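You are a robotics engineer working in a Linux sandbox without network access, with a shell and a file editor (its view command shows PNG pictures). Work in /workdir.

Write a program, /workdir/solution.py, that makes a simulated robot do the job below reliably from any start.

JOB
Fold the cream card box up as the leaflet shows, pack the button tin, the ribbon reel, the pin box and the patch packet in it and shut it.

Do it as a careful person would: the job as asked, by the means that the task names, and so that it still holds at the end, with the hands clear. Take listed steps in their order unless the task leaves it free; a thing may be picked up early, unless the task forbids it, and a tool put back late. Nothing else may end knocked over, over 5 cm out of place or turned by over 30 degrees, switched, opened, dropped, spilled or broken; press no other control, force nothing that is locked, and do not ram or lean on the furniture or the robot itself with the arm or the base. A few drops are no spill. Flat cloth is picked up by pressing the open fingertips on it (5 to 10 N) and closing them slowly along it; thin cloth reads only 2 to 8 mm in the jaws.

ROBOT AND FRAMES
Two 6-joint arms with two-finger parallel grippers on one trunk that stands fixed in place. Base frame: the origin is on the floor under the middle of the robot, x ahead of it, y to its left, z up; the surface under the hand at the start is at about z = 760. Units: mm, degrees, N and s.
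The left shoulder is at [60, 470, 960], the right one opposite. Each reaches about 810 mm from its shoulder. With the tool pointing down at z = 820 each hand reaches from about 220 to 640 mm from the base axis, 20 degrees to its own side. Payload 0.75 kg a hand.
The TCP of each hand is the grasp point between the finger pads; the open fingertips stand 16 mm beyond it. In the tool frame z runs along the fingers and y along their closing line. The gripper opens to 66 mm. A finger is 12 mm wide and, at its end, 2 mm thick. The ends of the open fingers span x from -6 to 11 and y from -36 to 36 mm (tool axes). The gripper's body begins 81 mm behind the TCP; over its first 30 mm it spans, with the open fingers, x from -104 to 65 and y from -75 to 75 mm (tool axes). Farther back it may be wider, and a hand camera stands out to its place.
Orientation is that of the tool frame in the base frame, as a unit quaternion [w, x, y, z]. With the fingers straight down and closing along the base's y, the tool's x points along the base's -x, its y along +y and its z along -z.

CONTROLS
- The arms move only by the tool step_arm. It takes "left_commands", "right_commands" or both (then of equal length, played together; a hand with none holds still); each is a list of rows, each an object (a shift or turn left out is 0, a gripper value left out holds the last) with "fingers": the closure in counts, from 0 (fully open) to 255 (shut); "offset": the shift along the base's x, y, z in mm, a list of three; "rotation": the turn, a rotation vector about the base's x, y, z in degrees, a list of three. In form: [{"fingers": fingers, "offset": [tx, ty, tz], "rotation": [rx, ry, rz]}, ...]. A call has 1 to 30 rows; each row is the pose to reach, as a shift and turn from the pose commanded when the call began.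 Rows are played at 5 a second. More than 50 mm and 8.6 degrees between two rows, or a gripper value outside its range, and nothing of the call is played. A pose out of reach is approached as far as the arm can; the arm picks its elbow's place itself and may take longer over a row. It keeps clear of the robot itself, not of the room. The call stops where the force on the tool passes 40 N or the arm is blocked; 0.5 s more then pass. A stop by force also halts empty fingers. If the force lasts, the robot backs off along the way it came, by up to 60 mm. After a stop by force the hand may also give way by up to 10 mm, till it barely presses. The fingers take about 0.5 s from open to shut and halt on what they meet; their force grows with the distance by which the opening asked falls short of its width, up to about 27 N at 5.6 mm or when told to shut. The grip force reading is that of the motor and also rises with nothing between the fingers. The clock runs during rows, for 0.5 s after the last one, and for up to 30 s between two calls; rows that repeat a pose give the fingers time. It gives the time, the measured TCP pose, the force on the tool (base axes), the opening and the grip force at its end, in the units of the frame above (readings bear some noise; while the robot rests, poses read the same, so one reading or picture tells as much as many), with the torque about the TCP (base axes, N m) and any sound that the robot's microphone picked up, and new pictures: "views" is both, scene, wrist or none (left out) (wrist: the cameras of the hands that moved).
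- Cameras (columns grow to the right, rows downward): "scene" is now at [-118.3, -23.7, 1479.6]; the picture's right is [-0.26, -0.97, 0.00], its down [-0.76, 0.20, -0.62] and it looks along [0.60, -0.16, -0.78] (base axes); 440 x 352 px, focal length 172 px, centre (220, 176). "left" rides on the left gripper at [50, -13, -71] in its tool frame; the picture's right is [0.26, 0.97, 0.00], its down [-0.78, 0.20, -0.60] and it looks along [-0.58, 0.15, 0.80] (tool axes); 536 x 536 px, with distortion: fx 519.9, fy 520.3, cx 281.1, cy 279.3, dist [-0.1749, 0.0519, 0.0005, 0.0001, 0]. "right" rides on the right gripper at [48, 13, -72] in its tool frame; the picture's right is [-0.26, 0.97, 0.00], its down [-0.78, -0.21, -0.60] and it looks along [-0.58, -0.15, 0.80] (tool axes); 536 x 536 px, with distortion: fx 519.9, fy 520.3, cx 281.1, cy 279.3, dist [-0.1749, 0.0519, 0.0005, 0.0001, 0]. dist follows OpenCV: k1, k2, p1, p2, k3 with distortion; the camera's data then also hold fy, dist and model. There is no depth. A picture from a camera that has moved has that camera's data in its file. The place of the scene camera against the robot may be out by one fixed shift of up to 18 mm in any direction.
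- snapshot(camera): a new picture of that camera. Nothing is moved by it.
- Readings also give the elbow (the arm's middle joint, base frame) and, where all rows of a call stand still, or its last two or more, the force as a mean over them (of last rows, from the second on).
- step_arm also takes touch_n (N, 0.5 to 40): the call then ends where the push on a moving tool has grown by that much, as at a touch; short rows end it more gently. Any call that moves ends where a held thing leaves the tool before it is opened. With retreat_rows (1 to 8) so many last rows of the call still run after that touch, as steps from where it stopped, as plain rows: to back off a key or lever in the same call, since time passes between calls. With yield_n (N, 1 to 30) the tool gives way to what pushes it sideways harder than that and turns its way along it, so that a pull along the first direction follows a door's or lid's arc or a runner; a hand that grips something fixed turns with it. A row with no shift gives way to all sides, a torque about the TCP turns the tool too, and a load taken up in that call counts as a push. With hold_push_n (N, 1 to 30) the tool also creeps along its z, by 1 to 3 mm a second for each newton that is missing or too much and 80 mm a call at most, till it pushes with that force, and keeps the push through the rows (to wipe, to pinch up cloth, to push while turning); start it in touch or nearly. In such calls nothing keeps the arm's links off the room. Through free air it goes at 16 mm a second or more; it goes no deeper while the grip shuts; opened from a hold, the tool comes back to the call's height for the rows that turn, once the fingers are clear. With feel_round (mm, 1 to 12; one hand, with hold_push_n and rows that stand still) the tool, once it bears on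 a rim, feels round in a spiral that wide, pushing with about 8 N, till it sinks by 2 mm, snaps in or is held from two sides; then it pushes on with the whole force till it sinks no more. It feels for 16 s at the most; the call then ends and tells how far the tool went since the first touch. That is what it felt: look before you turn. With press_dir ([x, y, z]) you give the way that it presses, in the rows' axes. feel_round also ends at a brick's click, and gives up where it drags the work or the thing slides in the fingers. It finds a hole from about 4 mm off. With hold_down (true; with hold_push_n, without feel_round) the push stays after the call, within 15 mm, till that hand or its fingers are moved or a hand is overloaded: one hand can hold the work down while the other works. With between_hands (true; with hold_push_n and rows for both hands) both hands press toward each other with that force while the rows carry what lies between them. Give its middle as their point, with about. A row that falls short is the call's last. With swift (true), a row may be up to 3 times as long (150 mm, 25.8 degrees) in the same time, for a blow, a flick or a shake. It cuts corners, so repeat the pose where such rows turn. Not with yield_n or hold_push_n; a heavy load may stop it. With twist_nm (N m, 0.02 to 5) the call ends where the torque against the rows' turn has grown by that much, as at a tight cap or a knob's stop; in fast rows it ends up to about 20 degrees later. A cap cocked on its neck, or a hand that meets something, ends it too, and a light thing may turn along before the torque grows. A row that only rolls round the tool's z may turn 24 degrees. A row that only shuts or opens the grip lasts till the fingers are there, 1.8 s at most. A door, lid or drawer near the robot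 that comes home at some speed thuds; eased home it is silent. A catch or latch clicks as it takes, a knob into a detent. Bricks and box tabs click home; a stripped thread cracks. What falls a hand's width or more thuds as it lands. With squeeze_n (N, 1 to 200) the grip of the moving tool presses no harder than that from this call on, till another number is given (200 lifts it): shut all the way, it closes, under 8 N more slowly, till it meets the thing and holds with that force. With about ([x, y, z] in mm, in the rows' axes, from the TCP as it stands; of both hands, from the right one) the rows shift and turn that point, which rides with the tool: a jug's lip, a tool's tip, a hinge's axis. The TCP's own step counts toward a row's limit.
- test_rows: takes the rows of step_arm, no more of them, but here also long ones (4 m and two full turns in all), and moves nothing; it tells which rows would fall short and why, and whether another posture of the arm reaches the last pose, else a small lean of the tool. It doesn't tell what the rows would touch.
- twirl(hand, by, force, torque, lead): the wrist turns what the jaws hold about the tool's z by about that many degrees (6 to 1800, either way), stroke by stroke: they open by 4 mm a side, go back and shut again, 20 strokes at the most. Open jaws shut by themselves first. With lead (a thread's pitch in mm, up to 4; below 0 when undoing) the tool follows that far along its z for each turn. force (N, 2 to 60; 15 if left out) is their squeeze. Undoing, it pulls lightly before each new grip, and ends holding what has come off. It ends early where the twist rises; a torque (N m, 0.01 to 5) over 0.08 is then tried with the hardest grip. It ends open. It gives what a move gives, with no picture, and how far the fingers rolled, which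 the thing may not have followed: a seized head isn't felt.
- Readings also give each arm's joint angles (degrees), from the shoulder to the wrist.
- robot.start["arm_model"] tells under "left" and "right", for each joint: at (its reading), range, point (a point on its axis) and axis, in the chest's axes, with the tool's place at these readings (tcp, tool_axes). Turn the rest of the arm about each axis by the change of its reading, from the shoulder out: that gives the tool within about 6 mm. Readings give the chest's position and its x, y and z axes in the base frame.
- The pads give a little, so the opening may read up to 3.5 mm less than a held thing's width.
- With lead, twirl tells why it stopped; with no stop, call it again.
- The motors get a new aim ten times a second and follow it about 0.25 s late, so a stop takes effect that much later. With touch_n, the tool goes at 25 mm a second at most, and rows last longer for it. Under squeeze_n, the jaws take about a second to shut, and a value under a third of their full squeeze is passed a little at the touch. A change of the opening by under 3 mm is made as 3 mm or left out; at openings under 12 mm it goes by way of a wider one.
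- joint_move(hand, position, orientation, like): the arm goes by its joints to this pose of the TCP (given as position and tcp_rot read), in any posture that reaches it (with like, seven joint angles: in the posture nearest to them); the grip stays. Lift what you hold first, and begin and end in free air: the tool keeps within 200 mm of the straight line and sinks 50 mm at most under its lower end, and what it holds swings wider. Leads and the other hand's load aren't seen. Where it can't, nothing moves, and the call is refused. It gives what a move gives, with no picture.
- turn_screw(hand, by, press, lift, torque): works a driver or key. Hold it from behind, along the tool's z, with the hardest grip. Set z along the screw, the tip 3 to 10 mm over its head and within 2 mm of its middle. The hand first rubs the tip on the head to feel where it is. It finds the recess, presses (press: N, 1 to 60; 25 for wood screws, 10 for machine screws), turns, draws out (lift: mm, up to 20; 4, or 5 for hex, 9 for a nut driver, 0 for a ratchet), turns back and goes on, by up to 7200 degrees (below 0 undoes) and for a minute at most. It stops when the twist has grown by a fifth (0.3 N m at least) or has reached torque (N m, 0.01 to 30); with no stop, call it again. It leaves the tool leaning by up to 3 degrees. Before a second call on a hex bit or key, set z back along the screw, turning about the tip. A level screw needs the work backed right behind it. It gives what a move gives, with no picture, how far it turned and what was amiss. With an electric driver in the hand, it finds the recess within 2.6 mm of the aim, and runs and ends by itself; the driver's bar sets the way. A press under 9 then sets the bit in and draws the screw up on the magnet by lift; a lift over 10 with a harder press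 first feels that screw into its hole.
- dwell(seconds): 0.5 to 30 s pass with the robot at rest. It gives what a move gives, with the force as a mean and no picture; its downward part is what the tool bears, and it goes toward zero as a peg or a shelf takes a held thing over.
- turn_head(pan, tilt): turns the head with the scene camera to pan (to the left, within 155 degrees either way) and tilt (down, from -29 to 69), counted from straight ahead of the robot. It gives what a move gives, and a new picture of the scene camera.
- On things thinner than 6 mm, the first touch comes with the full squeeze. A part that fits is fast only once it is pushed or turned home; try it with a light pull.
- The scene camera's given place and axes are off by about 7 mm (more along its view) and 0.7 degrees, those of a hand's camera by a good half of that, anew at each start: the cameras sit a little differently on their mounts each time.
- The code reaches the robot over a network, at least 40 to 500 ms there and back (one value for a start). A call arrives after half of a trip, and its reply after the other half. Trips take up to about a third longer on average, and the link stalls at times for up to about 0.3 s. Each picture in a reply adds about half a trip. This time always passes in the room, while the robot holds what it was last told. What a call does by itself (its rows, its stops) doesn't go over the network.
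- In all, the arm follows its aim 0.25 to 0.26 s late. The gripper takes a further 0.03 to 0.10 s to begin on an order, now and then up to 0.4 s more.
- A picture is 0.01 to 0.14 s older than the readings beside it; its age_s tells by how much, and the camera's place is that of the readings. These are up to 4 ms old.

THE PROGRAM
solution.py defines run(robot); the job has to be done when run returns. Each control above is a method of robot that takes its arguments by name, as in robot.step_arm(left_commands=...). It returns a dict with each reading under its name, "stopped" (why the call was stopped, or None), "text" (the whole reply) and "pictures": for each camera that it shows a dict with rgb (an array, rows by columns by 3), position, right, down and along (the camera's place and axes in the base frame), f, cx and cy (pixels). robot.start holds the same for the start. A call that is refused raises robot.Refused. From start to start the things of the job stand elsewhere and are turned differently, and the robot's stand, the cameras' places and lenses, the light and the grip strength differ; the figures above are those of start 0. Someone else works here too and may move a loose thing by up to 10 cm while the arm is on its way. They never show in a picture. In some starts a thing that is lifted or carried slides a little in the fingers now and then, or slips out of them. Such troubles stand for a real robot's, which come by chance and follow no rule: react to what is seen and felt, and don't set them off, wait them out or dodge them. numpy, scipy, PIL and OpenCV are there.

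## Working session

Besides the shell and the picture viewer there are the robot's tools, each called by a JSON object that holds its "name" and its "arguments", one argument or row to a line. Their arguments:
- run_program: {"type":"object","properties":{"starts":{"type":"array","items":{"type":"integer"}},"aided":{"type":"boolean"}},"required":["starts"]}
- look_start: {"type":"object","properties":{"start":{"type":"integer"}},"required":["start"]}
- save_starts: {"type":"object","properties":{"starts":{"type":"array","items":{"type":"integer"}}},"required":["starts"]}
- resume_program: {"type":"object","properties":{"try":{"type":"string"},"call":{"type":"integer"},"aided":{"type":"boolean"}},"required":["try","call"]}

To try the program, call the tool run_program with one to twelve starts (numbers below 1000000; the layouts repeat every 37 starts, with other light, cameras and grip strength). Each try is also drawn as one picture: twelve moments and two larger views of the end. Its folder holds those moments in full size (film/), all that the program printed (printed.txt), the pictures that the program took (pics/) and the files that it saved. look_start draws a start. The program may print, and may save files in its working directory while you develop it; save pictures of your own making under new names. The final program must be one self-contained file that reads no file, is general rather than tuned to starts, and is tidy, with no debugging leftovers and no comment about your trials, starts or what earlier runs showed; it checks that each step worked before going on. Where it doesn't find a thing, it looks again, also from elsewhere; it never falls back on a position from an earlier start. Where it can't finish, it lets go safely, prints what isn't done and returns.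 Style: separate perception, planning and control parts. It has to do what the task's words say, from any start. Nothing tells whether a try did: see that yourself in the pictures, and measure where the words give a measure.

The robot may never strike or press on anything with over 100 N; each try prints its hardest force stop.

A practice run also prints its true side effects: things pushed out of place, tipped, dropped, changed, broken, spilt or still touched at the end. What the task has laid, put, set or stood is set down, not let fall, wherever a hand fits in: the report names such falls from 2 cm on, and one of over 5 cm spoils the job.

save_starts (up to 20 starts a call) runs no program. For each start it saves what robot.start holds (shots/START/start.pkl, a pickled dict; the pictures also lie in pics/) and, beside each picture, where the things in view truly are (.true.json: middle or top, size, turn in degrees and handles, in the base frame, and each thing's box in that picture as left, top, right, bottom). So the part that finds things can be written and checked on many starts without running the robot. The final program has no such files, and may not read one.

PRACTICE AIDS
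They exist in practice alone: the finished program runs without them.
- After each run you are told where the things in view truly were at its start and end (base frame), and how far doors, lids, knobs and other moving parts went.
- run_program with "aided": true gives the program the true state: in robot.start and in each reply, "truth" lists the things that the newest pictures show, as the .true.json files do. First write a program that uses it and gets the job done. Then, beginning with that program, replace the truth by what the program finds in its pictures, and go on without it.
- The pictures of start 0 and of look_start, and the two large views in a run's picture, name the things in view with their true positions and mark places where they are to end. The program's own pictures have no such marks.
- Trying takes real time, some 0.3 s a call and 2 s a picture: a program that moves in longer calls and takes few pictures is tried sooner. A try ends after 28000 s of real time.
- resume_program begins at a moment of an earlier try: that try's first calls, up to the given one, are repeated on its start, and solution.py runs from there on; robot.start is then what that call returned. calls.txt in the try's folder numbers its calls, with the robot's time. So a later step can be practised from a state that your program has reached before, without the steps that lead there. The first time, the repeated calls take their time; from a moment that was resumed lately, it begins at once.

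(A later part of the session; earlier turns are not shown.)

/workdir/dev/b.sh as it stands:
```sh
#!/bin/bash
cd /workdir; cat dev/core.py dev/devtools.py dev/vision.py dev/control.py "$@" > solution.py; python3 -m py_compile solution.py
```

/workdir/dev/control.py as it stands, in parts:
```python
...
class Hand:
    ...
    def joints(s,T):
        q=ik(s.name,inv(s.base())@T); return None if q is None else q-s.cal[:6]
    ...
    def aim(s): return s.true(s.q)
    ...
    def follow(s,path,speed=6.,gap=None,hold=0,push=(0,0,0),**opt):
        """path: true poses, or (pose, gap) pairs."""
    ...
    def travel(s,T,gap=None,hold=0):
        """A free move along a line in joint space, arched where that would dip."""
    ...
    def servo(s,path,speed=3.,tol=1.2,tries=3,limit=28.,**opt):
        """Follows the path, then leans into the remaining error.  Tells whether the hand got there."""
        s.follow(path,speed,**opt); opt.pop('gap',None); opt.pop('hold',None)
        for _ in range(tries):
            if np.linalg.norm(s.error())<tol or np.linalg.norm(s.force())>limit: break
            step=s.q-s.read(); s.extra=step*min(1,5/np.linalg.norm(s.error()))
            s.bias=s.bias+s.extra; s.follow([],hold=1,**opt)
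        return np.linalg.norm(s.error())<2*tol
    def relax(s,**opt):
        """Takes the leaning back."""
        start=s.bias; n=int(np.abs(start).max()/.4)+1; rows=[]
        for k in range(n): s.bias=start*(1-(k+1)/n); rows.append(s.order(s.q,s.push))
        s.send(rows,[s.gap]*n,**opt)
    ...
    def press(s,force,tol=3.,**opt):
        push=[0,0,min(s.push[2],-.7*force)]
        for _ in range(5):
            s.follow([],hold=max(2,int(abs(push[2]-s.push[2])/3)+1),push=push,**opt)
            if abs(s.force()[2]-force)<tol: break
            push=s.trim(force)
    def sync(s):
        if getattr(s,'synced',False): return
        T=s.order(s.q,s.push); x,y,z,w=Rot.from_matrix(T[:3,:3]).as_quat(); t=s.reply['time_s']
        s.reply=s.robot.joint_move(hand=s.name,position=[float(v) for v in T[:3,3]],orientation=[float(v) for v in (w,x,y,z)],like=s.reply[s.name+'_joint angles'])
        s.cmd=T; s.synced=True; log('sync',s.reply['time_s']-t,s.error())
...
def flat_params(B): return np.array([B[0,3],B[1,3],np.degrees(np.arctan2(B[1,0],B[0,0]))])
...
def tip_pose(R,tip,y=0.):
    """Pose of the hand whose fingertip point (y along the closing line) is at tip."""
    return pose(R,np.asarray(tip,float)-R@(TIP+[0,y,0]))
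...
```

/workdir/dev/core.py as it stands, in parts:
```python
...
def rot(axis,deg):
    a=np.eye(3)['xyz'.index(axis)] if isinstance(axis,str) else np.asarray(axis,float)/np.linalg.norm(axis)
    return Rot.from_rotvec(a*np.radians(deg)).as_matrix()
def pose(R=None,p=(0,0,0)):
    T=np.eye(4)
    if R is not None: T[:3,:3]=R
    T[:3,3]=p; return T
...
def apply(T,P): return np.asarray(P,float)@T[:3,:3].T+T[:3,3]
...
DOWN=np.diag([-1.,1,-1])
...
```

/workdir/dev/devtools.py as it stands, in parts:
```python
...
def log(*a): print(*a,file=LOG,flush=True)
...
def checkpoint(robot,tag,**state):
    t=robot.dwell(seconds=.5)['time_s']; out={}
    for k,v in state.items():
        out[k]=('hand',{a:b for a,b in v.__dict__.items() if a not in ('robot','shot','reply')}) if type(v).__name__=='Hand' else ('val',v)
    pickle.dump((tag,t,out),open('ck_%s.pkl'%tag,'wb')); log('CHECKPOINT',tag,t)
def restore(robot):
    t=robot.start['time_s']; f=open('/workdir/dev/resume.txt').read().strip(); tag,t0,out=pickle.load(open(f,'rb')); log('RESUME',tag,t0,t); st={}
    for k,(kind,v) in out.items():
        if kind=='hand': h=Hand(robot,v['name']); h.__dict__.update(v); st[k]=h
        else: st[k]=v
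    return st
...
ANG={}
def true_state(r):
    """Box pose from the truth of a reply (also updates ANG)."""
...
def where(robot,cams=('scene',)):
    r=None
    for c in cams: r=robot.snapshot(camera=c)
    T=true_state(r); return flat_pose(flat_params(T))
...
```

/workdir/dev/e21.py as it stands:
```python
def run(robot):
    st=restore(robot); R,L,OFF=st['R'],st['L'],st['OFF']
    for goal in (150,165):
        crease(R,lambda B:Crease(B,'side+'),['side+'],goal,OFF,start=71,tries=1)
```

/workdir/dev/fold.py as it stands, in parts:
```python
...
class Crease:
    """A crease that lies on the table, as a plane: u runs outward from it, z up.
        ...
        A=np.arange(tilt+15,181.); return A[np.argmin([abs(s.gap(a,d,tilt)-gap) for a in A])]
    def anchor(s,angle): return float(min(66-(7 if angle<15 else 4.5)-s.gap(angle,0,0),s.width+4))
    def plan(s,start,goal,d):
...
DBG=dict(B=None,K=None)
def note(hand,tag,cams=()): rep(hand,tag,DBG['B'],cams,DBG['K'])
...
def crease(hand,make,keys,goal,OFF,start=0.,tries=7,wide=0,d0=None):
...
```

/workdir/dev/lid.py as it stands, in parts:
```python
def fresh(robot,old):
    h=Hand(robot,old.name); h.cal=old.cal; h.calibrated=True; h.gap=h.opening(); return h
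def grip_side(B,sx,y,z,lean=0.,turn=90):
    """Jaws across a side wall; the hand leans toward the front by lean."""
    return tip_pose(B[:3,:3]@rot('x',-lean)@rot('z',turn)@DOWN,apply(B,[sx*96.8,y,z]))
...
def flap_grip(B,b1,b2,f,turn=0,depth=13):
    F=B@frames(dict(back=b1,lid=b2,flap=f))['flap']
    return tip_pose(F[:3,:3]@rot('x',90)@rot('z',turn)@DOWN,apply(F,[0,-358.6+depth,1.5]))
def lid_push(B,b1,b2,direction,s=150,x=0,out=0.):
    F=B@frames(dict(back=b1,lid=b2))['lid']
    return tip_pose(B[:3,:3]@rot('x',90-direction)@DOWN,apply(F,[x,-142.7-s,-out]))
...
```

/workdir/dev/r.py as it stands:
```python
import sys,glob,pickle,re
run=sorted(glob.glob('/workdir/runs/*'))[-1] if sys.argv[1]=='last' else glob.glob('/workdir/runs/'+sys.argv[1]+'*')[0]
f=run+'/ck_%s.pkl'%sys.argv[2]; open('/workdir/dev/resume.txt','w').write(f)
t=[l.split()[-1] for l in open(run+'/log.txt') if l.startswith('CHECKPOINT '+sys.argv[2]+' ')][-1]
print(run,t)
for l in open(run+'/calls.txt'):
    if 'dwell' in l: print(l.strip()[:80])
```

```bash
cd /workdir; cat $(ls -d runs/* | tail -1)/log.txt | cut -c1-200
```

```text
RESUME side 109.0 109.0
--- ['side+']
d49 | 71 g-2.3 N23 P-4 | 93 g-1.6 N22 P+2 | 111 g-1.5 N20 P+3 | 122 g-1.9 N23 P+6 => got 150 rest 70.7 moved [-23.1  -7.    2. ]
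--- ['side+']
d49 | 75 g+1.3 N24 P-3 | 103 g-1.1 N18 P+2 | 121 g-2.0 N21 P+6 | 135 g+0.3 N27 P+6 => got 165 rest 74.3 moved [-25.4  -5.9   1. ]
```

```bash
cd /workdir; sed -i 's/def anchor(s,angle): return float(min(66-(7 if angle<15 else 4.5)-s.gap(angle,0,0),s.width+4))/def anchor(s,angle): return float(min(66-(7 if angle<15 else 4.5 if angle<45 else 6)-s.face(angle)[:,0].max(),s.width+4))/' dev/fold.py; dev/b.sh dev/fold.py dev/e21.py
```

```text
(no output)
```

{"name": "resume_program", "arguments": {
  "try": "049_start24",
  "call": 64,
  "aided": true
}}

```text
start 24: the program ran to its end; ended at 169 s after 35 calls; force stops 0; side effects: none; picture: runs/051_start24/film.png
truly, at the start (base frame, mm): cream card box middle [434.0, -304.0, 761.0], turned -178.0 degrees; button tin middle [385.0, 181.0, 774.0], turned -4.0 degrees; cream card box inside top [434.0, -306.0, 763.0], turned -178.0 degrees; ribbon reel middle [465.0, 90.0, 774.0], turned -4.0 degrees; pin box middle [471.0, 176.0, 773.0], turned -4.0 degrees; patch packet middle [379.0, 95.0, 774.0], turned -4.0 degrees; wooden tray middle [425.0, 136.0, 766.0], turned -4.0 degrees; cream card box right front ear middle [308.0, -191.0, 761.0], turned to 0.0 degrees (shut 90.0, open 0.0); cream card box wall top middle [429.0, -158.0, 761.0], turned to -0.0 degrees (shut 90.0, open 0.0); cream card box front wall middle [430.0, -187.0, 761.0], turned to -0.0 degrees (shut 90.0, open 0.0); cream card box inner wall middle [428.0, -130.0, 761.0], turned to 0.0 degrees (shut 90.0, open 0.0); cream card box right side middle [312.0, -308.0, 761.0], turned to 0.0 degrees (shut 90.0, open 0.0); blue shorts middle [419.0, 391.0, 791.0], its own corners (two of the hem, then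 the upper outer ends) [[370.0, 407.0, 761.0], [412.0, 291.0, 761.0], [453.0, 340.0, 761.0], [450.0, 385.0, 761.0]], the middle of its top edge [512.0, 421.0, 765.0], 26% lying open; cream card box left front ear middle [552.0, -182.0, 761.0], turned to -0.0 degrees (shut 90.0, open 0.0); cream card box right back ear middle [316.0, -425.0, 761.0], turned to 0.0 degrees (shut 90.0, open 0.0); cream card box left side middle [556.0, -300.0, 761.0], turned to 0.0 degrees (shut 90.0, open 0.0)
truly, at the end (base frame, mm): cream card box middle [411.0, -312.0, 762.0], turned -177.0 degrees; button tin middle [385.0, 181.0, 774.0], turned -4.0 degrees; cream card box inside top [411.0, -314.0, 763.0], turned -177.0 degrees; ribbon reel middle [465.0, 90.0, 774.0], turned -4.0 degrees; pin box middle [471.0, 176.0, 773.0], turned -4.0 degrees; patch packet middle [379.0, 95.0, 774.0], turned -4.0 degrees; cream card box left side middle [510.0, -307.0, 787.0], turned to 84.3 degrees (shut 90.0, open 0.0); cream card box left front ear middle [508.0, -190.0, 787.0], turned to -6.3 degrees (shut 90.0, open 0.0); cream card box left back ear middle [519.0, -423.0, 787.0], turned to -6.3 degrees (shut 90.0, open 0.0); cream card box front wall middle [406.0, -195.0, 762.0], turned to 0.1 degrees (shut 90.0, open 0.0); cream card box back wall middle [417.0, -429.0, 762.0], turned to 0.0 degrees (shut 90.0, open 0.0); cream card box wall top middle [404.0, -166.0, 762.0], turned to -0.0 degrees (shut 90.0, open 0.0); cream card box inner wall middle [403.0, -138.0, 762.0], turned to -0.0 degrees (shut 90.0, open 0.0); cream card box right side middle [289.0, -318.0, 762.0], turned to 0.1 degrees (shut 90.0, open 0.0); cream card box left lid wing middle [534.0, -539.0, 762.0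], turned to 0.0 degrees (shut 90.0, open 0.0); cream card box right front ear middle [284.0, -200.0, 762.0], turned to 0.0 degrees (shut 90.0, open 0.0)
truly, parts that move: cream card box right front ear turns from 90 (shut) to 0 (open) degrees: 0 at the start, 0 to 0.1 on the way, 0 at the end; cream card box wall top turns from 90 (shut) to 0 (open) degrees: -0 at the start, -0 to -0 on the way, -0 at the end; cream card box front wall turns from 90 (shut) to 0 (open) degrees: -0 at the start, -0 to 0.1 on the way, 0.1 at the end; cream card box inner wall turns from 90 (shut) to 0 (open) degrees: 0 at the start, 0 to 0 on the way, -0 at the end; cream card box right side turns from 90 (shut) to 0 (open) degrees: 0 at the start, 0 to 0.1 on the way, 0.1 at the end; cream card box left front ear turns from 90 (shut) to 0 (open) degrees: -0 at the start, -23.3 to -0 on the way, -6.3 at the end; cream card box right back ear turns from 90 (shut) to 0 (open) degrees: 0 at the start, 0 to 0 on the way, 0 at the end; cream card box left side turns from 90 (shut) to 0 (open) degrees: 0 at the start, 0 to 146.7 on the way, 84.3 at the end
```

```bash
cd /workdir; cat $(ls -d runs/* | tail -1)/log.txt | cut -c1-200
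```

```text
RESUME side 109.0 109.0
--- ['side+']
STOP stopped in row 4 (right hand): the held thing left the tool;
STOP stopped in row 1 (right hand): the held thing left the tool;
d42 | 94 g-1.2 N22 P-1 | 111 g-0.1 N17 P+3 | 133 g-2.2 N22 P+6 | 140 g+0.7 N17 P+5 => got 150 rest 80.1 moved [-5.7 -2.2  0.5]
--- ['side+']
sync 1.0999999999999943 [1.4 1.4 2.1]
STOP stopped in row 5 (right hand): the held thing left the tool;
d42 | 99 g-1.4 N22 P-0 | 123 g-2.4 N22 P+5 | 140 g+0.2 N16 P+7 | 147 g+4.2 N26 P+11 => got 165 rest 84.3 moved [-5.2 -1.6  0.1]
```

```bash
cd /workdir; cat > dev/e22.py <<'E'
def run(robot):
    st=restore(robot); R,L,OFF=st['R'],st['L'],st['OFF']
    for n,goals in (('wing-',(150,165)),('wing+',(150,)),('flap',(150,165))):
        a=75
        for goal in goals:
            crease(R,lambda B:Crease(B,n),[n],goal,OFF,start=a,tries=1); a=ANG[n]
    checkpoint(robot,'over',R=R,L=L,OFF=OFF)
E
dev/b.sh dev/fold.py dev/lid.py dev/e22.py; python3 dev/r.py 042 wings; cat dev/e13.py dev/e15.py
```

```text
/workdir/runs/042_start19 972.2
92 145.7 s dwell
152 252.0 s dwell
205 332.2 s dwell
253 404.3 s dwell
273 432.1 s dwell
287 450.2 s dwell
330 499.3 s dwell
381 551.0 s dwell
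620 899.7 s dwell
670 972.2 s dwell
698 1016.6 s dwell
def fresh(robot,old):
    h=Hand(robot,old.name); h.cal=old.cal; h.calibrated=True; h.gap=h.opening(); return h
def run(robot):
    st=restore(robot); R,L=fresh(robot,st['R']),fresh(robot,st['L'])
    OFF=pickle.load(open(glob.glob('/workdir/runs/040_start19/ck_wall.pkl')[0],'rb'))[2]['OFF'][1]
    L.follow([pose(None,[0,60,90])@L.aim],15); R.follow([(pose(None,[0,0,100])@R.aim,34)],10); L.travel(pose(DOWN,[330,120,1020]),66)
    B=OFF@where(robot,('right','scene')); log(flat_params(B)); DBG['K']=None
    for k in range(2):
        drag(R,B,flat_pose([405,-235,0]),at=(0,-10)); B=OFF@where(robot,('right','scene')); log(flat_params(B))
    DBG['B']=B; note(R,'dragged')
    for name in ('flap','wing+','wing-'):
        crease(R,lambda B:Crease(B,name),[name],135,OFF,tries=5)
    note(R,'creased',('scene','right'))
    checkpoint(robot,'wings',R=R,L=L,OFF=OFF)
def run(robot):
    st=restore(robot); R,L,OFF,B=st['R'],st['L'],st['OFF'],st['B']; DBG['B']=B
    DBG['K']=['back','lid','flap','wing+','wing-','bear+','bear-']
    L.press(17); note(L,'anchor')
    for part,hold in ((((8,0,70),(16,0,68),(26,0,65)),0),(((40,0,60),(55,0,55)),15),(((70,0,50),),15),(((85,0,42),),20),(((100,0,35),),20),(((100,5,30),),20),(((105,8,22),),10)):
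        R.follow([flap_grip(B,*a) for a in part],10,hold=hold); true_state(robot.snapshot(camera='right')); note(R,'%d/%d/%d'%part[-1],('scene',)); log('   L',L.robot.dwell(seconds=.5)['left_wrist_force'])
    R.follow([flap_grip(B,*a) for a in ((70,20,40),(50,25,50))],10)
    R.follow([],gap=40,hold=3); R.follow([R.aim@pose(None,[0,0,-60])],10); note(R,'free',('right','scene'))
    checkpoint(robot,'raised',R=R,L=L,OFF=OFF,B=B)
```

{"name": "resume_program", "arguments": {
  "try": "042_start19",
  "call": 670,
  "aided": true
}}

```text
start 19: the program ran to its end; ended at 1094 s after 85 calls; force stops 0; side effects: none; picture: runs/052_start19/film.png
truly, at the start (base frame, mm): cream card box middle [395.0, -300.0, 761.0], turned 180.0 degrees; button tin middle [425.0, 136.0, 774.0], turned -106.0 degrees; cream card box inside top [395.0, -302.0, 763.0], turned 180.0 degrees; ribbon reel middle [319.0, 77.0, 774.0], turned -106.0 degrees; pin box middle [402.0, 53.0, 773.0], turned -106.0 degrees; patch packet middle [342.0, 160.0, 774.0], turned -106.0 degrees; cream card box left side middle [517.0, -300.0, 761.0], turned to -0.0 degrees (shut 90.0, open 0.0); cream card box front wall middle [395.0, -183.0, 761.0], turned to -0.0 degrees (shut 90.0, open 0.0); cream card box back wall middle [395.0, -418.0, 761.0], turned to -0.0 degrees (shut 90.0, open 0.0); cream card box left front ear middle [517.0, -183.0, 761.0], turned to -0.0 degrees (shut 90.0, open 0.0); cream card box wall top middle [395.0, -154.0, 761.0], turned to 0.0 degrees (shut 90.0, open 0.0); cream card box left back ear middle [517.0, -417.0, 761.0], turned to 0.0 degrees (shut 90.0, open 0.0); cream card box right side middle [273.0, -300.0, 761.0], turned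 to 0.0 degrees (shut 90.0, open 0.0); leaflet middle [673.0, -370.0, 893.0], turned -97.0 degrees; cream card box inner wall middle [395.0, -126.0, 761.0], turned to 0.0 degrees (shut 90.0, open 0.0); wooden tray middle [372.0, 107.0, 766.0], turned -106.0 degrees
truly, at the end (base frame, mm): cream card box middle [395.0, -228.0, 762.0], turned -176.0 degrees; button tin middle [425.0, 136.0, 774.0], turned -106.0 degrees; cream card box inside top [396.0, -229.0, 763.0], turned -176.0 degrees; ribbon reel middle [319.0, 77.0, 774.0], turned -106.0 degrees; pin box middle [402.0, 53.0, 773.0], turned -106.0 degrees; patch packet middle [342.0, 160.0, 774.0], turned -106.0 degrees; cream card box lid flap middle [419.0, -542.0, 783.0], turned to 92.2 degrees (shut 90.0, open 0.0); cream card box lid middle [413.0, -456.0, 761.0], turned to 0.0 degrees (shut 90.0, open 0.0); cream card box left lid wing middle [509.0, -452.0, 781.0], turned to 78.2 degrees (shut 90.0, open 0.0); cream card box right lid wing middle [320.0, -467.0, 781.0], turned to 86.6 degrees (shut 90.0, open 0.0); cream card box back wall middle [404.0, -345.0, 762.0], turned to -0.0 degrees (shut 90.0, open 0.0); cream card box left back ear middle [472.0, -317.0, 788.0], turned to 75.9 degrees (shut 90.0, open 0.0); wooden tray middle [372.0, 107.0, 766.0], turned -106.0 degrees; leaflet middle [673.0, -370.0, 893.0], turned -97.0 degrees; cream card box left side middle [492.0, -220.0, 787.0], turned to 88.9 degrees (shut 90.0, open 0.0); cream card box right side middle [299.0, -235.0, 787.0], turned to 89.1 degrees (shut 90.0, open 0.0)
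truly, parts that move: cream card box left side turns from 90 (shut) to 0 (open) degrees: -0 at the start, -0 to 89 on the way, 88.9 at the end; cream card box front wall turns from 90 (shut) to 0 (open) degrees: -0 at the start, -0 to 89.5 on the way, 89.5 at the end; cream card box back wall turns from 90 (shut) to 0 (open) degrees: -0 at the start, -0.3 to 0.1 on the way, -0 at the end; cream card box left front ear turns from 90 (shut) to 0 (open) degrees: -0 at the start, -0 to 89.6 on the way, 89.6 at the end; cream card box wall top turns from 90 (shut) to 0 (open) degrees: 0 at the start, 0 to 85.7 on the way, 85.6 at the end; cream card box left back ear turns from 90 (shut) to 0 (open) degrees: 0 at the start, 0 to 75.9 on the way, 75.9 at the end; cream card box right side turns from 90 (shut) to 0 (open) degrees: 0 at the start, 0 to 89.2 on the way, 89.1 at the end; cream card box inner wall turns from 90 (shut) to 0 (open) degrees: 0 at the start, 0 to 93.5 on the way, 93.5 at the end
```

```bash
cd /workdir; cat $(ls -d runs/* | tail -1)/log.txt | cut -c1-200
```

```text
RESUME wings 972.2 972.2
--- ['wing-']
d47 | 98 g+0.6 N28 P+6 | 122 g+0.3 N27 P+7 | 148 g-1.5 N24 P+1 => got 150 rest 78.6 moved [2.1 0.  0. ]
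--- ['wing-']
d48 | 101 g+0.6 N29 P+6 | 123 g-1.6 N25 P+6 | 138 g+0.4 N28 P+2 | 161 g+0.5 N27 P+2 => got 165 rest 86.6 moved [ 3.2  0.2 -0. ]
--- ['wing+']
SHORT right hand out of reach, approached as far as the arm can: row 2 (row 2: joint 6 at its end (1 is at the shoulder); short by 4.0 mm and 1.0 
d47 | 100 g+1.9 N23 P-2 | 112 g+9.2 N19 P+1 | 149 g+1.0 N18 P+2 => got 150 rest 78.2 moved [-2.4  0.7 -0.3]
--- ['flap']
d47 | 105 g-2.3 N22 P+1 | 125 g+1.6 N27 P+3 | 154 g-1.2 N29 P-0 => got 150 rest 82.1 moved [-1.2  2.  -0.3]
--- ['flap']
d47 | 113 g-0.8 N22 P+1 | 134 g-0.7 N23 P+3 | 149 g+1.2 N28 P+0 | 168 g-0.0 N26 P+1 => got 165 rest 92.2 moved [-1.7  3.2 -0.2]
CHECKPOINT over 1094.1
```

```bash
cd /workdir; cat > dev/e23.py <<'E'
def run(robot):
    st=restore(robot); R,L,OFF=st['R'],st['L'],st['OFF']
    crease(R,lambda B:Crease(B,'wing+',flip=True),['wing+'],163,OFF,start=79,tries=1)
    DBG['B']=B=OFF@where(robot,('right','scene')); log(flat_params(B))
    DBG['K']=['back','lid','flap','wing+','wing-','bear+','bear-']
    R.travel(pose(None,[0,0,80])@flap_grip(B,0,0,92),30)
    T=grip_side(B,-1,35,32,40,-90); log('left',L.joints(T))
    L.travel(T@pose(None,[0,0,-70]),30); L.sync(); L.servo([T],8); L.follow([],gap=0,hold=5,squeeze_n=27); L.press(17); note(L,'anchor')
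    R.sync(); R.servo([flap_grip(B,0,0,92)],8); R.follow([],gap=0,hold=5,squeeze_n=27); note(R,'pinch')
    checkpoint(robot,'pinch',R=R,L=L,OFF=OFF,B=B)
    for part,hold in ((((8,0,88),(16,0,82),(26,0,76)),0),(((40,0,72),(55,0,70)),15),(((68,0,68),),20),(((78,0,60),),20),(((50,3,84),(33,3,101)),0)):
        R.follow([flap_grip(B,*a) for a in part],10,hold=hold); true_state(robot.snapshot(camera='right')); note(R,'%d/%d/%d'%part[-1],('scene',))
    R.follow([],gap=30,hold=3); R.follow([R.aim@pose(None,[0,0,-60])],10); note(R,'free',('right','scene'))
    checkpoint(robot,'raised',R=R,L=L,OFF=OFF,B=B)
E
dev/b.sh dev/fold.py dev/lid.py dev/e23.py; python3 dev/r.py 052 over | tail -1
```

```text
755 1094.1 s dwell
```

{"name": "resume_program", "arguments": {
  "try": "052_start19",
  "call": 755,
  "aided": true
}}

```text
start 19: the program ran to its end; ended at 1179 s after 52 calls; force stops 0; side effects: kit right side is still touched; picture: runs/053_start19/film.png
truly, at the start (base frame, mm): cream card box middle [395.0, -300.0, 761.0], turned 180.0 degrees; button tin middle [425.0, 136.0, 774.0], turned -106.0 degrees; cream card box inside top [395.0, -302.0, 763.0], turned 180.0 degrees; ribbon reel middle [319.0, 77.0, 774.0], turned -106.0 degrees; pin box middle [402.0, 53.0, 773.0], turned -106.0 degrees; patch packet middle [342.0, 160.0, 774.0], turned -106.0 degrees; cream card box left side middle [517.0, -300.0, 761.0], turned to -0.0 degrees (shut 90.0, open 0.0); cream card box front wall middle [395.0, -183.0, 761.0], turned to -0.0 degrees (shut 90.0, open 0.0); cream card box back wall middle [395.0, -418.0, 761.0], turned to -0.0 degrees (shut 90.0, open 0.0); cream card box left front ear middle [517.0, -183.0, 761.0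], turned to -0.0 degrees (shut 90.0, open 0.0); cream card box wall top middle [395.0, -154.0, 761.0], turned to 0.0 degrees (shut 90.0, open 0.0); cream card box left back ear middle [517.0, -417.0, 761.0], turned to 0.0 degrees (shut 90.0, open 0.0); cream card box right side middle [273.0, -300.0, 761.0], turned to 0.0 degrees (shut 90.0, open 0.0); leaflet middle [673.0, -370.0, 893.0], turned -97.0 degrees; cream card box inner wall middle [395.0, -126.0, 761.0], turned to 0.0 degrees (shut 90.0, open 0.0); wooden tray middle [372.0, 107.0, 766.0], turned -106.0 degrees
truly, at the end (base frame, mm): cream card box middle [390.0, -227.0, 761.0], turned -176.0 degrees; button tin middle [425.0, 136.0, 774.0], turned -106.0 degrees; cream card box inside top [390.0, -229.0, 763.0], turned -176.0 degrees; ribbon reel middle [319.0, 77.0, 774.0], turned -106.0 degrees; pin box middle [402.0, 53.0, 773.0], turned -106.0 degrees; patch packet middle [342.0, 160.0, 774.0], turned -106.0 degrees; cream card box right side middle [294.0, -234.0, 787.0], turned to 89.8 degrees (shut 90.0, open 0.0); cream card box lid flap middle [410.0, -509.0, 870.0], turned to 92.5 degrees (shut 90.0, open 0.0); cream card box lid middle [406.0, -445.0, 810.0], turned to 22.4 degrees (shut 90.0, open 0.0); cream card box left lid wing middle [499.0, -431.0, 829.0], turned to 84.1 degrees (shut 90.0, open 0.0); cream card box right lid wing middle [312.0, -444.0, 829.0], turned to 86.5 degrees (shut 90.0, open 0.0); cream card box back wall middle [398.0, -344.0, 765.0], turned to 6.9 degrees (shut 90.0, open 0.0); cream card box left side middle [487.0, -220.0, 787.0], turned to 88.7 degrees (shut 90.0, open 0.0); cream card box left back ear middle [466.0, -317.0, 788.0], turned to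 76.9 degrees (shut 90.0, open 0.0); leaflet middle [673.0, -370.0, 893.0], turned -97.0 degrees; wooden tray middle [372.0, 107.0, 766.0], turned -106.0 degrees
truly, parts that move: cream card box left side turns from 90 (shut) to 0 (open) degrees: -0 at the start, -0 to 88.9 on the way, 88.7 at the end; cream card box front wall turns from 90 (shut) to 0 (open) degrees: -0 at the start, -0 to 89.5 on the way, 89.5 at the end; cream card box back wall turns from 90 (shut) to 0 (open) degrees: -0 at the start, -0.1 to 27.8 on the way, 6.9 at the end; cream card box left front ear turns from 90 (shut) to 0 (open) degrees: -0 at the start, -0 to -0 on the way, -0 at the end; cream card box wall top turns from 90 (shut) to 0 (open) degrees: 0 at the start, 0 to 85.6 on the way, 85.6 at the end; cream card box left back ear turns from 90 (shut) to 0 (open) degrees: 0 at the start, 0 to 82 on the way, 76.9 at the end; cream card box right side turns from 90 (shut) to 0 (open) degrees: 0 at the start, 0 to 90.1 on the way, 89.8 at the end; cream card box inner wall turns from 90 (shut) to 0 (open) degrees: 0 at the start, 0 to 0 on the way, 0 at the end
```

```bash
cd /workdir; cat $(ls -d runs/* | tail -1)/log.txt | cut -c1-220; python3 dev/r.py last raised | tail -2
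```

```text
RESUME over 1094.1 1094.1
--- ['wing+']
SHORT right hand out of reach, approached as far as the arm can: row 8 (row 8: the arm can't take that pose from this posture; short by 2.0 mm and
SHORT right hand out of reach, approached as far as the arm can: row 1 (row 1: the arm can't take that pose from this posture; short by 4.0 mm and
d48 | 86 g+4.8 N14 P+5 | 98 g+8.5 N11 P+6 | 128 g-1.0 N18 P+6 | 158 g-0.5 N20 P+5 => got 163 rest 84.1 moved [-5.   0.6 -0.4]
[ 395.7 -230.3    3.5]
left [-67.3  60.8  47.9 -21.5  34.2  30.7]
sync 0.8999999999998636 [-1.2 -3.4  3.1]
anchor [-97.9 34.2 31.2] [-95.9 34.2 31.2] F [1.9 -3.0 16.8] g2.0/33.1 (-4.5 3.0 0.0|-0.1 -0.2 0.4) flap=92.1 wing+=84.1 wing-=86.5 bear+=75.9 bear-=75.0
pinch [6.6 -315.0 30.5] [6.6 -313.2 30.3] F [2.9 -0.6 -0.1] g1.8/32.8 (-4.6 3.1 0.2|0.0 -0.2 0.4) flap=94.2 wing+=84.1 wing-=86.5 bear+=75.9 bear-=75.0
CHECKPOINT pinch 1145.8
26/0/76 [9.4 -285.0 129.4] [9.3 -283.2 129.0] F [0.7 -0.5 -3.5] g1.8/32.7 (-4.1 4.0 0.3|-0.0 -0.1 1.0) flap=72.7 lid=16.7 wing+=84.1 wing-=86.5 back=13.7 bear+=75.9 bear-=75.4
55/0/70 [9.6 -201.3 204.1] [9.5 -199.7 203.0] F [-3.0 0.0 -5.6] g2.0/32.6 (-3.8 3.6 3.3|-2.0 -0.1 1.2) flap=60.7 lid=44.9 wing+=84.1 wing-=86.5 back=16.6 bear+=77.2 bear-=77.2
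68/0/68 [12.5 -158.0 224.7] [12.4 -156.6 223.3] F [-2.8 -1.6 -5.3] g2.0/33.6 (-2.4 3.4 6.2|-4.0 -0.1 1.8) flap=59.5 lid=51.4 wing+=84.1 wing-=86.5 back=20.9 bear+=79.4 bear-=79.6
78/0/60 [15.3 -122.4 236.5] [15.2 -121.1 235.0] F [-3.7 -2.8 -4.4] g2.0/33.1 (-0.7 4.8 7.2|-4.6 -0.1 2.7) flap=52.2 lid=53.8 wing+=84.1 wing-=86.5 back=27.8 bear+=82.0 bear-=82.1
33/3/101 [4.6 -253.9 149.3] [4.5 -252.4 147.7] F [0.8 2.0 0.9] g2.2/32.4 (-4.6 3.3 3.4|-0.7 -1.3 0.8) flap=97.7 lid=24.7 wing+=84.1 wing-=86.5 back=13.7 bear+=76.9 bear-=80.2
free [9.5 -222.5 200.5] [7.3 -202.4 178.2] F [0.7 -0.7 -1.7] g30.1/0.0 (-5.4 3.5 0.1|0.1 -0.1 0.6) flap=92.5 lid=22.4 wing+=84.1 wing-=86.5 back=6.9 bear+=76.9 bear-=80.2
CHECKPOINT raised 1178.8
787 1145.8 s dwell
807 1178.8 s dwell
```

```bash
cd /workdir; cat >> dev/lid.py <<'E'
def corner_span(B,sx,inner,outer,z,flip):
    """Fingertips at two points (outward, forward) from a back ear's crease."""
    P,Q=[np.array([sx*(96.5+u),v-88.4,z]) for u,v in (inner,outer)]; d=Q-P
    return tip_pose(B[:3,:3]@rot('z',np.degrees(np.arctan2(d[1],d[0]))+(90 if flip else -90))@DOWN,apply(B,(P+Q)/2)),min(66.,float(np.linalg.norm(d)))
def set_ear(hand,B,sx):
    way=[((-27,-30),(27,8)),((-33,-8),(24,20)),((-32,10),(14,27)),((-25,23),(4,31)),((-16,30),(1.5,33)),((-10,32),(1.5,33))]
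    path=lambda flip,z=28:[corner_span(B,sx,*w,z,flip) for w in way]
    flip=min((False,True),key=lambda f:max(abs(hand.joints(T)[5]) for T,_ in path(f))); P=path(flip)
    hand.travel(path(flip,110)[0][0],66); hand.follow(P[:1],10); note(hand,'down')
    hand.follow(P[1:4],5,squeeze_n=25); note(hand,'swept',('right',)); hand.follow(P[4:],3,hold=3); note(hand,'pinched',('right',))
    hand.follow(P[3::-1][:3],6); hand.follow([path(flip,110)[1]],12); note(hand,'up',('right',))
E
cat > dev/e24.py <<'E'
def run(robot):
    st=restore(robot); R,L,OFF,B=st['R'],st['L'],st['OFF'],st['B']; DBG['B']=B=OFF@where(robot,('right','scene'))
    DBG['K']=['back','lid','flap','wing+','wing-','bear+','bear-']
    R.relax(); R.follow([],gap=30,hold=3); R.follow([pose(None,[0,0,80])@R.aim],15)
    for sx in (-1,1): set_ear(R,B,sx)
    DBG['B']=B=OFF@where(robot,('right','scene'))
    R.travel(pose(None,[0,0,80])@flap_grip(B,0,0,92),30); R.servo([flap_grip(B,0,0,92)],8); R.follow([],gap=0,hold=5,squeeze_n=27); note(R,'pinch')
    for part,hold in ((((8,0,88),(16,0,82),(26,0,76)),0),(((40,0,72),(55,0,70)),5),(((68,0,68),),5),(((80,0,58),),10),(((50,0,86),(35,0,101)),0)):
        R.follow([flap_grip(B,*a) for a in part],10,hold=hold); true_state(robot.snapshot(camera='right')); note(R,'%d/%d/%d'%part[-1],('scene',))
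    R.follow([],gap=30,hold=3); R.follow([R.aim@pose(None,[0,0,-60])],10); note(R,'free',('right','scene'))
    checkpoint(robot,'raised',R=R,L=L,OFF=OFF,B=B)
E
dev/b.sh dev/fold.py dev/lid.py dev/e24.py; python3 dev/r.py 053 pinch | tail -1
```

```text
807 1178.8 s dwell
```

{"name": "resume_program", "arguments": {
  "try": "053_start19",
  "call": 787,
  "aided": true
}}

```text
start 19: the program ran to its end; ended at 1228 s after 51 calls; force stops 0; side effects: kit right side is still touched; picture: runs/054_start19/film.png
truly, at the start (base frame, mm): cream card box middle [395.0, -300.0, 761.0], turned 180.0 degrees; button tin middle [425.0, 136.0, 774.0], turned -106.0 degrees; cream card box inside top [395.0, -302.0, 763.0], turned 180.0 degrees; ribbon reel middle [319.0, 77.0, 774.0], turned -106.0 degrees; pin box middle [402.0, 53.0, 773.0], turned -106.0 degrees; patch packet middle [342.0, 160.0, 774.0], turned -106.0 degrees; cream card box left side middle [517.0, -300.0, 761.0], turned to -0.0 degrees (shut 90.0, open 0.0); cream card box front wall middle [395.0, -183.0, 761.0], turned to -0.0 degrees (shut 90.0, open 0.0); cream card box back wall middle [395.0, -418.0, 761.0], turned to -0.0 degrees (shut 90.0, open 0.0); cream card box left front ear middle [517.0, -183.0, 761.0], turned to -0.0 degrees (shut 90.0, open 0.0); cream card box wall top middle [395.0, -154.0, 761.0], turned to 0.0 degrees (shut 90.0, open 0.0); cream card box left back ear middle [517.0, -417.0, 761.0], turned to 0.0 degrees (shut 90.0, open 0.0); cream card box right side middle [273.0, -300.0, 761.0], turned to 0.0 degrees (shut 90.0, open 0.0); leaflet middle [673.0, -370.0, 893.0], turned -97.0 degrees; cream card box inner wall middle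 [395.0, -126.0, 761.0], turned to 0.0 degrees (shut 90.0, open 0.0); wooden tray middle [372.0, 107.0, 766.0], turned -106.0 degrees
truly, at the end (base frame, mm): cream card box middle [399.0, -221.0, 762.0], turned -174.0 degrees; button tin middle [425.0, 136.0, 774.0], turned -106.0 degrees; cream card box inside top [399.0, -222.0, 763.0], turned -174.0 degrees; ribbon reel middle [319.0, 77.0, 774.0], turned -106.0 degrees; pin box middle [402.0, 53.0, 773.0], turned -106.0 degrees; patch packet middle [342.0, 160.0, 774.0], turned -106.0 degrees; cream card box right side middle [303.0, -231.0, 787.0], turned to 91.4 degrees (shut 90.0, open 0.0); cream card box lid flap middle [430.0, -504.0, 874.0], turned to 92.5 degrees (shut 90.0, open 0.0); cream card box right back ear middle [341.0, -313.0, 786.0], turned to 95.5 degrees (shut 90.0, open 0.0); cream card box lid middle [422.0, -436.0, 819.0], turned to -0.8 degrees (shut 90.0, open 0.0); cream card box left lid wing middle [515.0, -420.0, 839.0], turned to 83.9 degrees (shut 90.0, open 0.0); cream card box right lid wing middle [329.0, -441.0, 839.0], turned to 86.4 degrees (shut 90.0, open 0.0); cream card box back wall middle [411.0, -335.0, 772.0], turned to 25.3 degrees (shut 90.0, open 0.0); cream card box left side middle [494.0, -210.0, 787.0], turned to 91.5 degrees (shut 90.0, open 0.0); cream card box left back ear middle [475.0, -302.0, 786.0], turned to 88.5 degrees (shut 90.0, open 0.0); leaflet middle [673.0, -370.0, 893.0], turned -97.0 degrees
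truly, parts that move: cream card box left side turns from 90 (shut) to 0 (open) degrees: -0 at the start, -0 to 91.5 on the way, 91.5 at the end; cream card box front wall turns from 90 (shut) to 0 (open) degrees: -0 at the start, -0 to 89.5 on the way, 89.5 at the end; cream card box back wall turns from 90 (shut) to 0 (open) degrees: -0 at the start, -0.1 to 70.4 on the way, 25.3 at the end; cream card box left front ear turns from 90 (shut) to 0 (open) degrees: -0 at the start, -0 to 89.6 on the way, 89.6 at the end; cream card box wall top turns from 90 (shut) to 0 (open) degrees: 0 at the start, 0 to 85.6 on the way, 85.5 at the end; cream card box left back ear turns from 90 (shut) to 0 (open) degrees: 0 at the start, 0 to 162.2 on the way, 88.5 at the end; cream card box right side turns from 90 (shut) to 0 (open) degrees: 0 at the start, 0 to 91.5 on the way, 91.4 at the end; cream card box inner wall turns from 90 (shut) to 0 (open) degrees: 0 at the start, 0 to 93.7 on the way, 93.7 at the end
```

```bash
cd /workdir; cat $(ls -d runs/* | tail -1)/log.txt | cut -c1-220; python3 dev/r.py last raised | tail -1
```

```text
RESUME pinch 1145.8 1145.8
down [-47.1 -110.1 41.6] [-101.4 -72.9 38.0] F [0.2 0.5 1.3] g65.9/0.0 (-3.7 6.3 -0.1|-0.1 -0.2 1.9) flap=92.2 wing+=84.1 wing-=86.5 bear+=75.9
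STOP stopped in row 9 (right hand): the held thing left the tool;
STOP stopped in row 1 (right hand): the held thing left the tool;
swept [-65.5 -63.7 29.2] [-96.0 -55.1 28.9] F [3.1 2.4 0.2] g31.7/0.3 (5.5 12.0 0.2|0.0 -0.1 3.6) flap=92.1 wing+=84.0 wing-=86.4 bear+=75.9 bear-=150.4
pinched [-81.8 -56.5 31.9] [-95.2 -55.1 31.8] F [3.5 1.4 -2.1] g13.5/0.4 (0.7 8.3 0.2|-0.1 -0.0 2.0) flap=92.1 wing+=84.0 wing-=86.4 bear+=75.9 bear-=172.0
up [-60.4 -94.4 113.1] [-117.4 -65.9 112.4] F [1.3 -0.8 -1.5] g63.7/0.1 (2.6 9.7 0.2|-0.1 -0.0 2.5) flap=92.1 wing+=84.0 wing-=86.4 bear+=75.9 bear-=95.5
down [126.4 -79.7 32.7] [74.2 -116.3 31.9] F [0.1 0.4 1.4] g63.7/0.0 (2.7 9.7 0.1|0.1 -0.0 2.5) flap=92.1 wing+=84.0 wing-=86.4 bear+=75.9 bear-=95.5
swept [105.1 -63.9 30.7] [77.0 -71.0 30.4] F [0.1 -2.6 0.9] g29.0/0.9 (-1.5 9.1 0.1|-0.1 -0.1 3.0) flap=92.1 wing+=84.0 wing-=86.4 bear+=124.5 bear-=95.5
pinched [101.7 -60.4 30.5] [91.4 -61.1 30.4] F [-1.4 -2.9 0.6] g10.4/1.1 (-4.4 9.3 0.2|0.1 0.0 3.4) flap=92.1 wing+=84.0 wing-=86.4 bear+=162.2 bear-=95.5
up [123.4 -66.7 113.6] [65.6 -94.6 113.1] F [-1.0 -0.5 -2.2] g64.1/0.0 (2.3 10.6 0.1|-0.1 0.0 3.0) flap=92.1 wing+=84.0 wing-=86.4 bear+=88.5 bear-=95.5
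pinch [0.6 -315.1 30.8] [0.6 -313.3 30.7] F [1.5 0.1 3.7] g1.8/33.2 (-4.5 4.1 0.1|0.0 0.0 0.5) flap=92.8 wing+=84.0 wing-=86.4 bear+=88.5 bear-=95.5
26/0/76 [0.1 -287.3 128.1] [0.1 -285.5 127.7] F [0.2 -1.0 -3.0] g1.8/33.2 (-4.2 3.7 0.3|-0.1 -0.0 0.2) flap=73.8 lid=12.3 wing+=84.0 wing-=86.4 back=16.3 bear+=88.5 bear-=95.5
55/0/70 [1.1 -204.7 208.8] [1.1 -203.2 207.8] F [-2.9 -2.2 -1.4] g1.8/32.8 (-3.9 3.7 0.4|-0.2 0.1 0.3) flap=68.1 lid=12.8 wing+=83.9 wing-=86.4 back=44.4 bear+=88.5 bear-=95.5
68/0/68 [1.6 -156.2 229.9] [1.6 -154.9 228.6] F [-2.3 -2.6 -1.4] g1.8/32.9 (-3.9 3.6 0.6|-0.2 0.1 0.3) flap=66.2 lid=12.1 wing+=83.9 wing-=86.4 back=57.8 bear+=88.6 bear-=95.5
80/0/58 [2.4 -112.0 242.1] [2.4 -110.8 240.8] F [-2.0 -3.2 -1.1] g1.8/32.5 (-3.3 4.2 0.6|-0.2 -0.0 0.6) flap=57.4 lid=10.6 wing+=83.9 wing-=86.4 back=70.4 bear+=89.0 bear-=95.5
35/0/101 [-0.6 -254.7 150.7] [-0.6 -253.4 149.4] F [0.7 0.4 1.6] g1.8/32.8 (-4.3 3.6 0.3|-0.0 -0.3 0.3) flap=101.1 lid=1.5 wing+=83.9 wing-=86.4 back=33.4 bear+=88.5 bear-=95.5
free [-0.1 -221.2 201.8] [-0.7 -200.4 180.2] F [0.1 -0.1 -1.5] g29.9/0.0 (-4.3 3.8 0.2|0.1 -0.0 0.3) flap=92.5 lid=-0.8 wing+=83.9 wing-=86.4 back=25.3 bear+=88.5 bear-=95.5
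CHECKPOINT raised 1227.5
838 1227.5 s dwell
```

```bash
cd /workdir; cat >> dev/lid.py <<'E'
def behind(B,b1,b2,out=0.,x=0):
    lam=b1+b2; phi=np.interp(lam,[25,120,180],[40,50,80])
    return lid_push(B,b1,b2,phi,153,x,out+2+20*np.tan(np.radians(max(0,phi+23-lam))))
E
cat > dev/e25.py <<'E'
def run(robot):
    st=restore(robot); R,L,OFF,B=fresh(robot,st['R']),st['L'],st['OFF'],st['B']; DBG['B']=B=OFF@where(robot,('right','scene'))
    DBG['K']=['back','lid','flap','wing+','wing-']
    T=behind(B,25,0,12); log(R.joints(T),R.joints(behind(B,90,20)),R.joints(behind(B,90,90)))
    R.sync(); R.travel(pose(None,[0,-30,130])@T,0); R.follow([pose(None,[0,-30,20])@T,T],10); note(R,'behind',('right','scene'))
    for part in (((35,0),(45,2),(55,4)),((65,6),(75,8),(85,10)),((90,14),(90,22))):
        R.follow([behind(B,*a) for a in part],8); note(R,'%d/%d'%part[-1],('scene',))
    L.relax(); L.follow([],gap=30,hold=3); L.follow([L.aim@pose(None,[0,0,-110])],12); note(R,'Lout',('scene',))
    checkpoint(robot,'lout',R=R,L=L,OFF=OFF,B=B)
    for part in (((90,32),(90,40)),((90,48),(90,56)),((90,64),(90,70)),((89,76),),((89,82),),((89,88),),((90,93),)):
        R.follow([behind(B,*a) for a in part],6); note(R,'%d/%d'%part[-1],('scene',))
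    R.press(12); note(R,'press',('scene',))
    R.follow([pose(None,[0,0,90])@R.aim],8); note(R,'up',('scene',)); robot.dwell(seconds=10); note(R,'end',('scene','right'))
E
dev/b.sh dev/fold.py dev/lid.py dev/e25.py
```

```text
(no output)
```

{"name": "resume_program", "arguments": {
  "try": "054_start19",
  "call": 838,
  "aided": true
}}

```text
start 19: the program ran to its end; ended at 1290 s after 41 calls; force stops 2, the hardest at 43 N; side effects: kit lid is still touched; kit flap is still touched; kit does not stay where it was left; picture: runs/055_start19/film.png
truly, at the start (base frame, mm): cream card box middle [395.0, -300.0, 761.0], turned 180.0 degrees; button tin middle [425.0, 136.0, 774.0], turned -106.0 degrees; cream card box inside top [395.0, -302.0, 763.0], turned 180.0 degrees; ribbon reel middle [319.0, 77.0, 774.0], turned -106.0 degrees; pin box middle [402.0, 53.0, 773.0], turned -106.0 degrees; patch packet middle [342.0, 160.0, 774.0], turned -106.0 degrees; cream card box left side middle [517.0, -300.0, 761.0], turned to -0.0 degrees (shut 90.0, open 0.0); cream card box front wall middle [395.0, -183.0, 761.0], turned to -0.0 degrees (shut 90.0, open 0.0); cream card box back wall middle [395.0, -418.0, 761.0], turned to -0.0 degrees (shut 90.0, open 0.0); cream card box left front ear middle [517.0, -183.0, 761.0], turned to -0.0 degrees (shut 90.0, open 0.0); cream card box wall top middle [395.0, -154.0, 761.0], turned to 0.0 degrees (shut 90.0, open 0.0); cream card box left back ear middle [517.0, -417.0, 761.0], turned to 0.0 degrees (shut 90.0, open 0.0); cream card box right side middle [273.0, -300.0, 761.0], turned to 0.0 degrees (shut 90.0, open 0.0); leaflet middle [673.0, -370.0, 893.0], turned -97.0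 degrees; cream card box inner wall middle [395.0, -126.0, 761.0], turned to 0.0 degrees (shut 90.0, open 0.0); wooden tray middle [372.0, 107.0, 766.0], turned -106.0 degrees
truly, at the end (base frame, mm): cream card box middle [404.0, -126.0, 813.0], turned -164.0 degrees; button tin middle [422.0, 147.0, 774.0], turned -103.0 degrees; ribbon reel middle [319.0, 84.0, 774.0], turned -103.0 degrees; pin box middle [402.0, 64.0, 773.0], turned -103.0 degrees; patch packet middle [338.0, 167.0, 774.0], turned -103.0 degrees; cream card box lid middle [411.0, -158.0, 993.0], turned to 11.7 degrees (shut 90.0, open 0.0); cream card box right lid wing middle [316.0, -164.0, 987.0], turned to 86.5 degrees (shut 90.0, open 0.0); cream card box right side middle [308.0, -138.0, 833.0], turned to 91.4 degrees (shut 90.0, open 0.0); cream card box left lid wing middle [497.0, -113.0, 989.0], turned to 83.9 degrees (shut 90.0, open 0.0); cream card box lid flap middle [397.0, -110.0, 1059.0], turned to 106.2 degrees (shut 90.0, open 0.0); cream card box right back ear middle [355.0, -202.0, 881.0], turned to 90.0 degrees (shut 90.0, open 0.0); cream card box back wall middle [423.0, -195.0, 888.0], turned to 67.7 degrees (shut 90.0, open 0.0); cream card box left back ear middle [485.0, -166.0, 883.0], turned to 89.1 degrees (shut 90.0, open 0.0); cream card box right front ear middle [316.0, -60.0, 784.0], turned to 89.6 degrees (shut 90.0, open 0.0); cream card box wall top middle [376.0, -28.0, 807.0], turned to 85.5 degrees (shut 90.0, open 0.0); cream card box inner wall middle [381.0, -44.0, 788.0], turned to 93.7 degrees (shut 90.0, open 0.0)
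truly, parts that move: cream card box left side turns from 90 (shut) to 0 (open) degrees: -0 at the start, -0 to 91.5 on the way, 91.4 at the end; cream card box front wall turns from 90 (shut) to 0 (open) degrees: -0 at the start, -0 to 89.5 on the way, 89.5 at the end; cream card box back wall turns from 90 (shut) to 0 (open) degrees: -0 at the start, -0.1 to 90.5 on the way, 67.7 at the end; cream card box left front ear turns from 90 (shut) to 0 (open) degrees: -0 at the start, -0 to -0 on the way, -0 at the end; cream card box wall top turns from 90 (shut) to 0 (open) degrees: 0 at the start, 0 to 85.6 on the way, 85.5 at the end; cream card box left back ear turns from 90 (shut) to 0 (open) degrees: 0 at the start, 0 to 162.2 on the way, 89.1 at the end; cream card box right side turns from 90 (shut) to 0 (open) degrees: 0 at the start, 0 to 91.5 on the way, 91.4 at the end; cream card box inner wall turns from 90 (shut) to 0 (open) degrees: 0 at the start, 0 to 93.7 on the way, 93.7 at the end
```

```bash
cd /workdir; cat $(ls -d runs/* | tail -1)/log.txt | cut -c1-220; python3 dev/r.py last lout | tail -2
```

```text
RESUME raised 1227.5 1227.5
[-27.8  36.2  97.1  41.6  83.1 -47.8] [  9.8   7.6 107.5  46.   69.6  -9.8] [38.1 27.2 97.2 12.2 51.7 30.4]
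sync 1.400000000000091 [0.  0.2 0.3]
behind [0.7 -290.2 58.8] [0.7 -290.2 58.8] F [0.6 -0.4 0.7] g0.0/5.6 (-5.0 4.0 -0.1|0.0 -0.0 0.5) flap=92.5 lid=-0.8 wing+=83.9 wing-=86.4 back=25.3
55/4 [0.2 -206.0 171.5] [0.2 -206.0 171.5] F [2.7 -1.1 -1.1] g0.0/5.3 (-4.4 4.3 -0.1|-0.0 -0.0 0.6) flap=92.5 lid=4.5 wing+=83.9 wing-=86.4 back=54.3
85/10 [0.4 -87.1 205.5] [0.4 -87.1 205.5] F [2.0 -0.4 -1.4] g0.0/5.7 (-3.8 4.8 -0.1|0.0 0.0 0.9) flap=92.5 lid=8.1 wing+=83.9 wing-=86.4 back=85.7
90/22 [1.0 -39.4 194.7] [1.0 -39.4 194.7] F [-0.4 -1.1 0.9] g0.0/5.5 (-3.7 5.1 -0.1|0.0 0.1 1.0) flap=92.5 lid=19.9 wing+=83.9 wing-=86.4 back=90.5
Lout [1.0 -39.4 194.7] [1.0 -39.4 194.7] F [-0.4 -1.1 0.9] g0.0/5.5 (-6.5 117.8 -0.2|-0.0 0.1 -0.0) flap=92.5 lid=9.1 wing+=83.9 wing-=86.4 back=66.9
CHECKPOINT lout 1257.2
90/40 [-0.5 2.8 171.3] [-0.5 2.8 171.3] F [-3.1 -1.6 0.5] g0.0/5.5 (-7.0 120.4 0.1|0.1 0.0 -0.7) flap=92.5 lid=10.4 wing+=83.9 wing-=86.4 back=76.4
90/56 [0.3 31.7 140.4] [0.3 31.7 140.4] F [-3.0 -2.9 0.6] g0.0/5.0 (-7.2 121.5 -0.0|0.0 -0.1 -1.6) flap=92.4 lid=11.4 wing+=83.9 wing-=86.4 back=86.3
90/70 [7.8 44.2 114.3] [7.8 44.2 114.3] F [-4.8 -7.7 10.9] g0.0/5.3 (-4.4 127.1 -0.1|0.1 0.0 -0.4) flap=91.9 lid=13.3 wing+=83.9 wing-=86.4 back=90.5
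89/76 [13.8 45.9 114.1] [13.8 45.9 114.1] F [-5.8 -11.4 20.8] g0.0/5.0 (-1.8 126.7 -0.2|0.1 -0.0 0.9) flap=92.1 lid=15.0 wing+=83.9 wing-=86.4 back=90.5
89/82 [21.1 47.1 113.3] [21.1 47.1 113.3] F [-8.7 -16.8 33.6] g0.0/5.0 (2.0 125.7 -0.2|0.1 0.0 2.7) flap=91.4 lid=17.2 wing+=83.9 wing-=86.4 back=90.5
STOP stopped in row 3 (right hand): the force on the tool passed 
89/88 [24.9 48.1 113.1] [24.9 48.1 113.1] F [-6.9 -11.5 25.0] g0.0/5.6 (4.5 124.4 0.1|0.0 0.0 4.3) flap=90.3 lid=18.4 wing+=83.9 wing-=86.4 back=90.5
STOP stopped in row 9 (right hand): the force on the tool passed 
90/93 [28.9 50.0 113.1] [28.9 50.0 113.1] F [1.6 0.6 2.0] g0.0/5.6 (7.2 125.1 -0.0|0.0 -0.1 5.1) flap=91.2 lid=19.5 wing+=83.9 wing-=86.4 back=90.5
press [29.0 49.9 113.1] [29.0 49.9 113.1] F [3.6 3.2 9.8] g0.0/6.3 (7.2 125.4 -0.2|0.1 -0.0 5.2) flap=91.2 lid=19.4 wing+=83.9 wing-=86.4 back=90.5
up [29.6 51.0 208.3] [29.6 51.0 208.3] F [-0.4 1.0 -3.9] g0.0/5.7 (8.6 101.7 48.5|-31.6 -2.6 7.8) flap=104.3 lid=12.0 wing+=83.9 wing-=86.5 back=67.8
end [29.6 51.0 208.3] [29.6 51.0 208.3] F [-0.4 1.0 -3.9] g0.0/5.7 (9.6 96.9 51.2|-33.2 -3.4 9.6) flap=106.1 lid=11.7 wing+=83.9 wing-=86.5 back=67.7
856 1257.2 s dwell
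877 1289.8 s dwell
```

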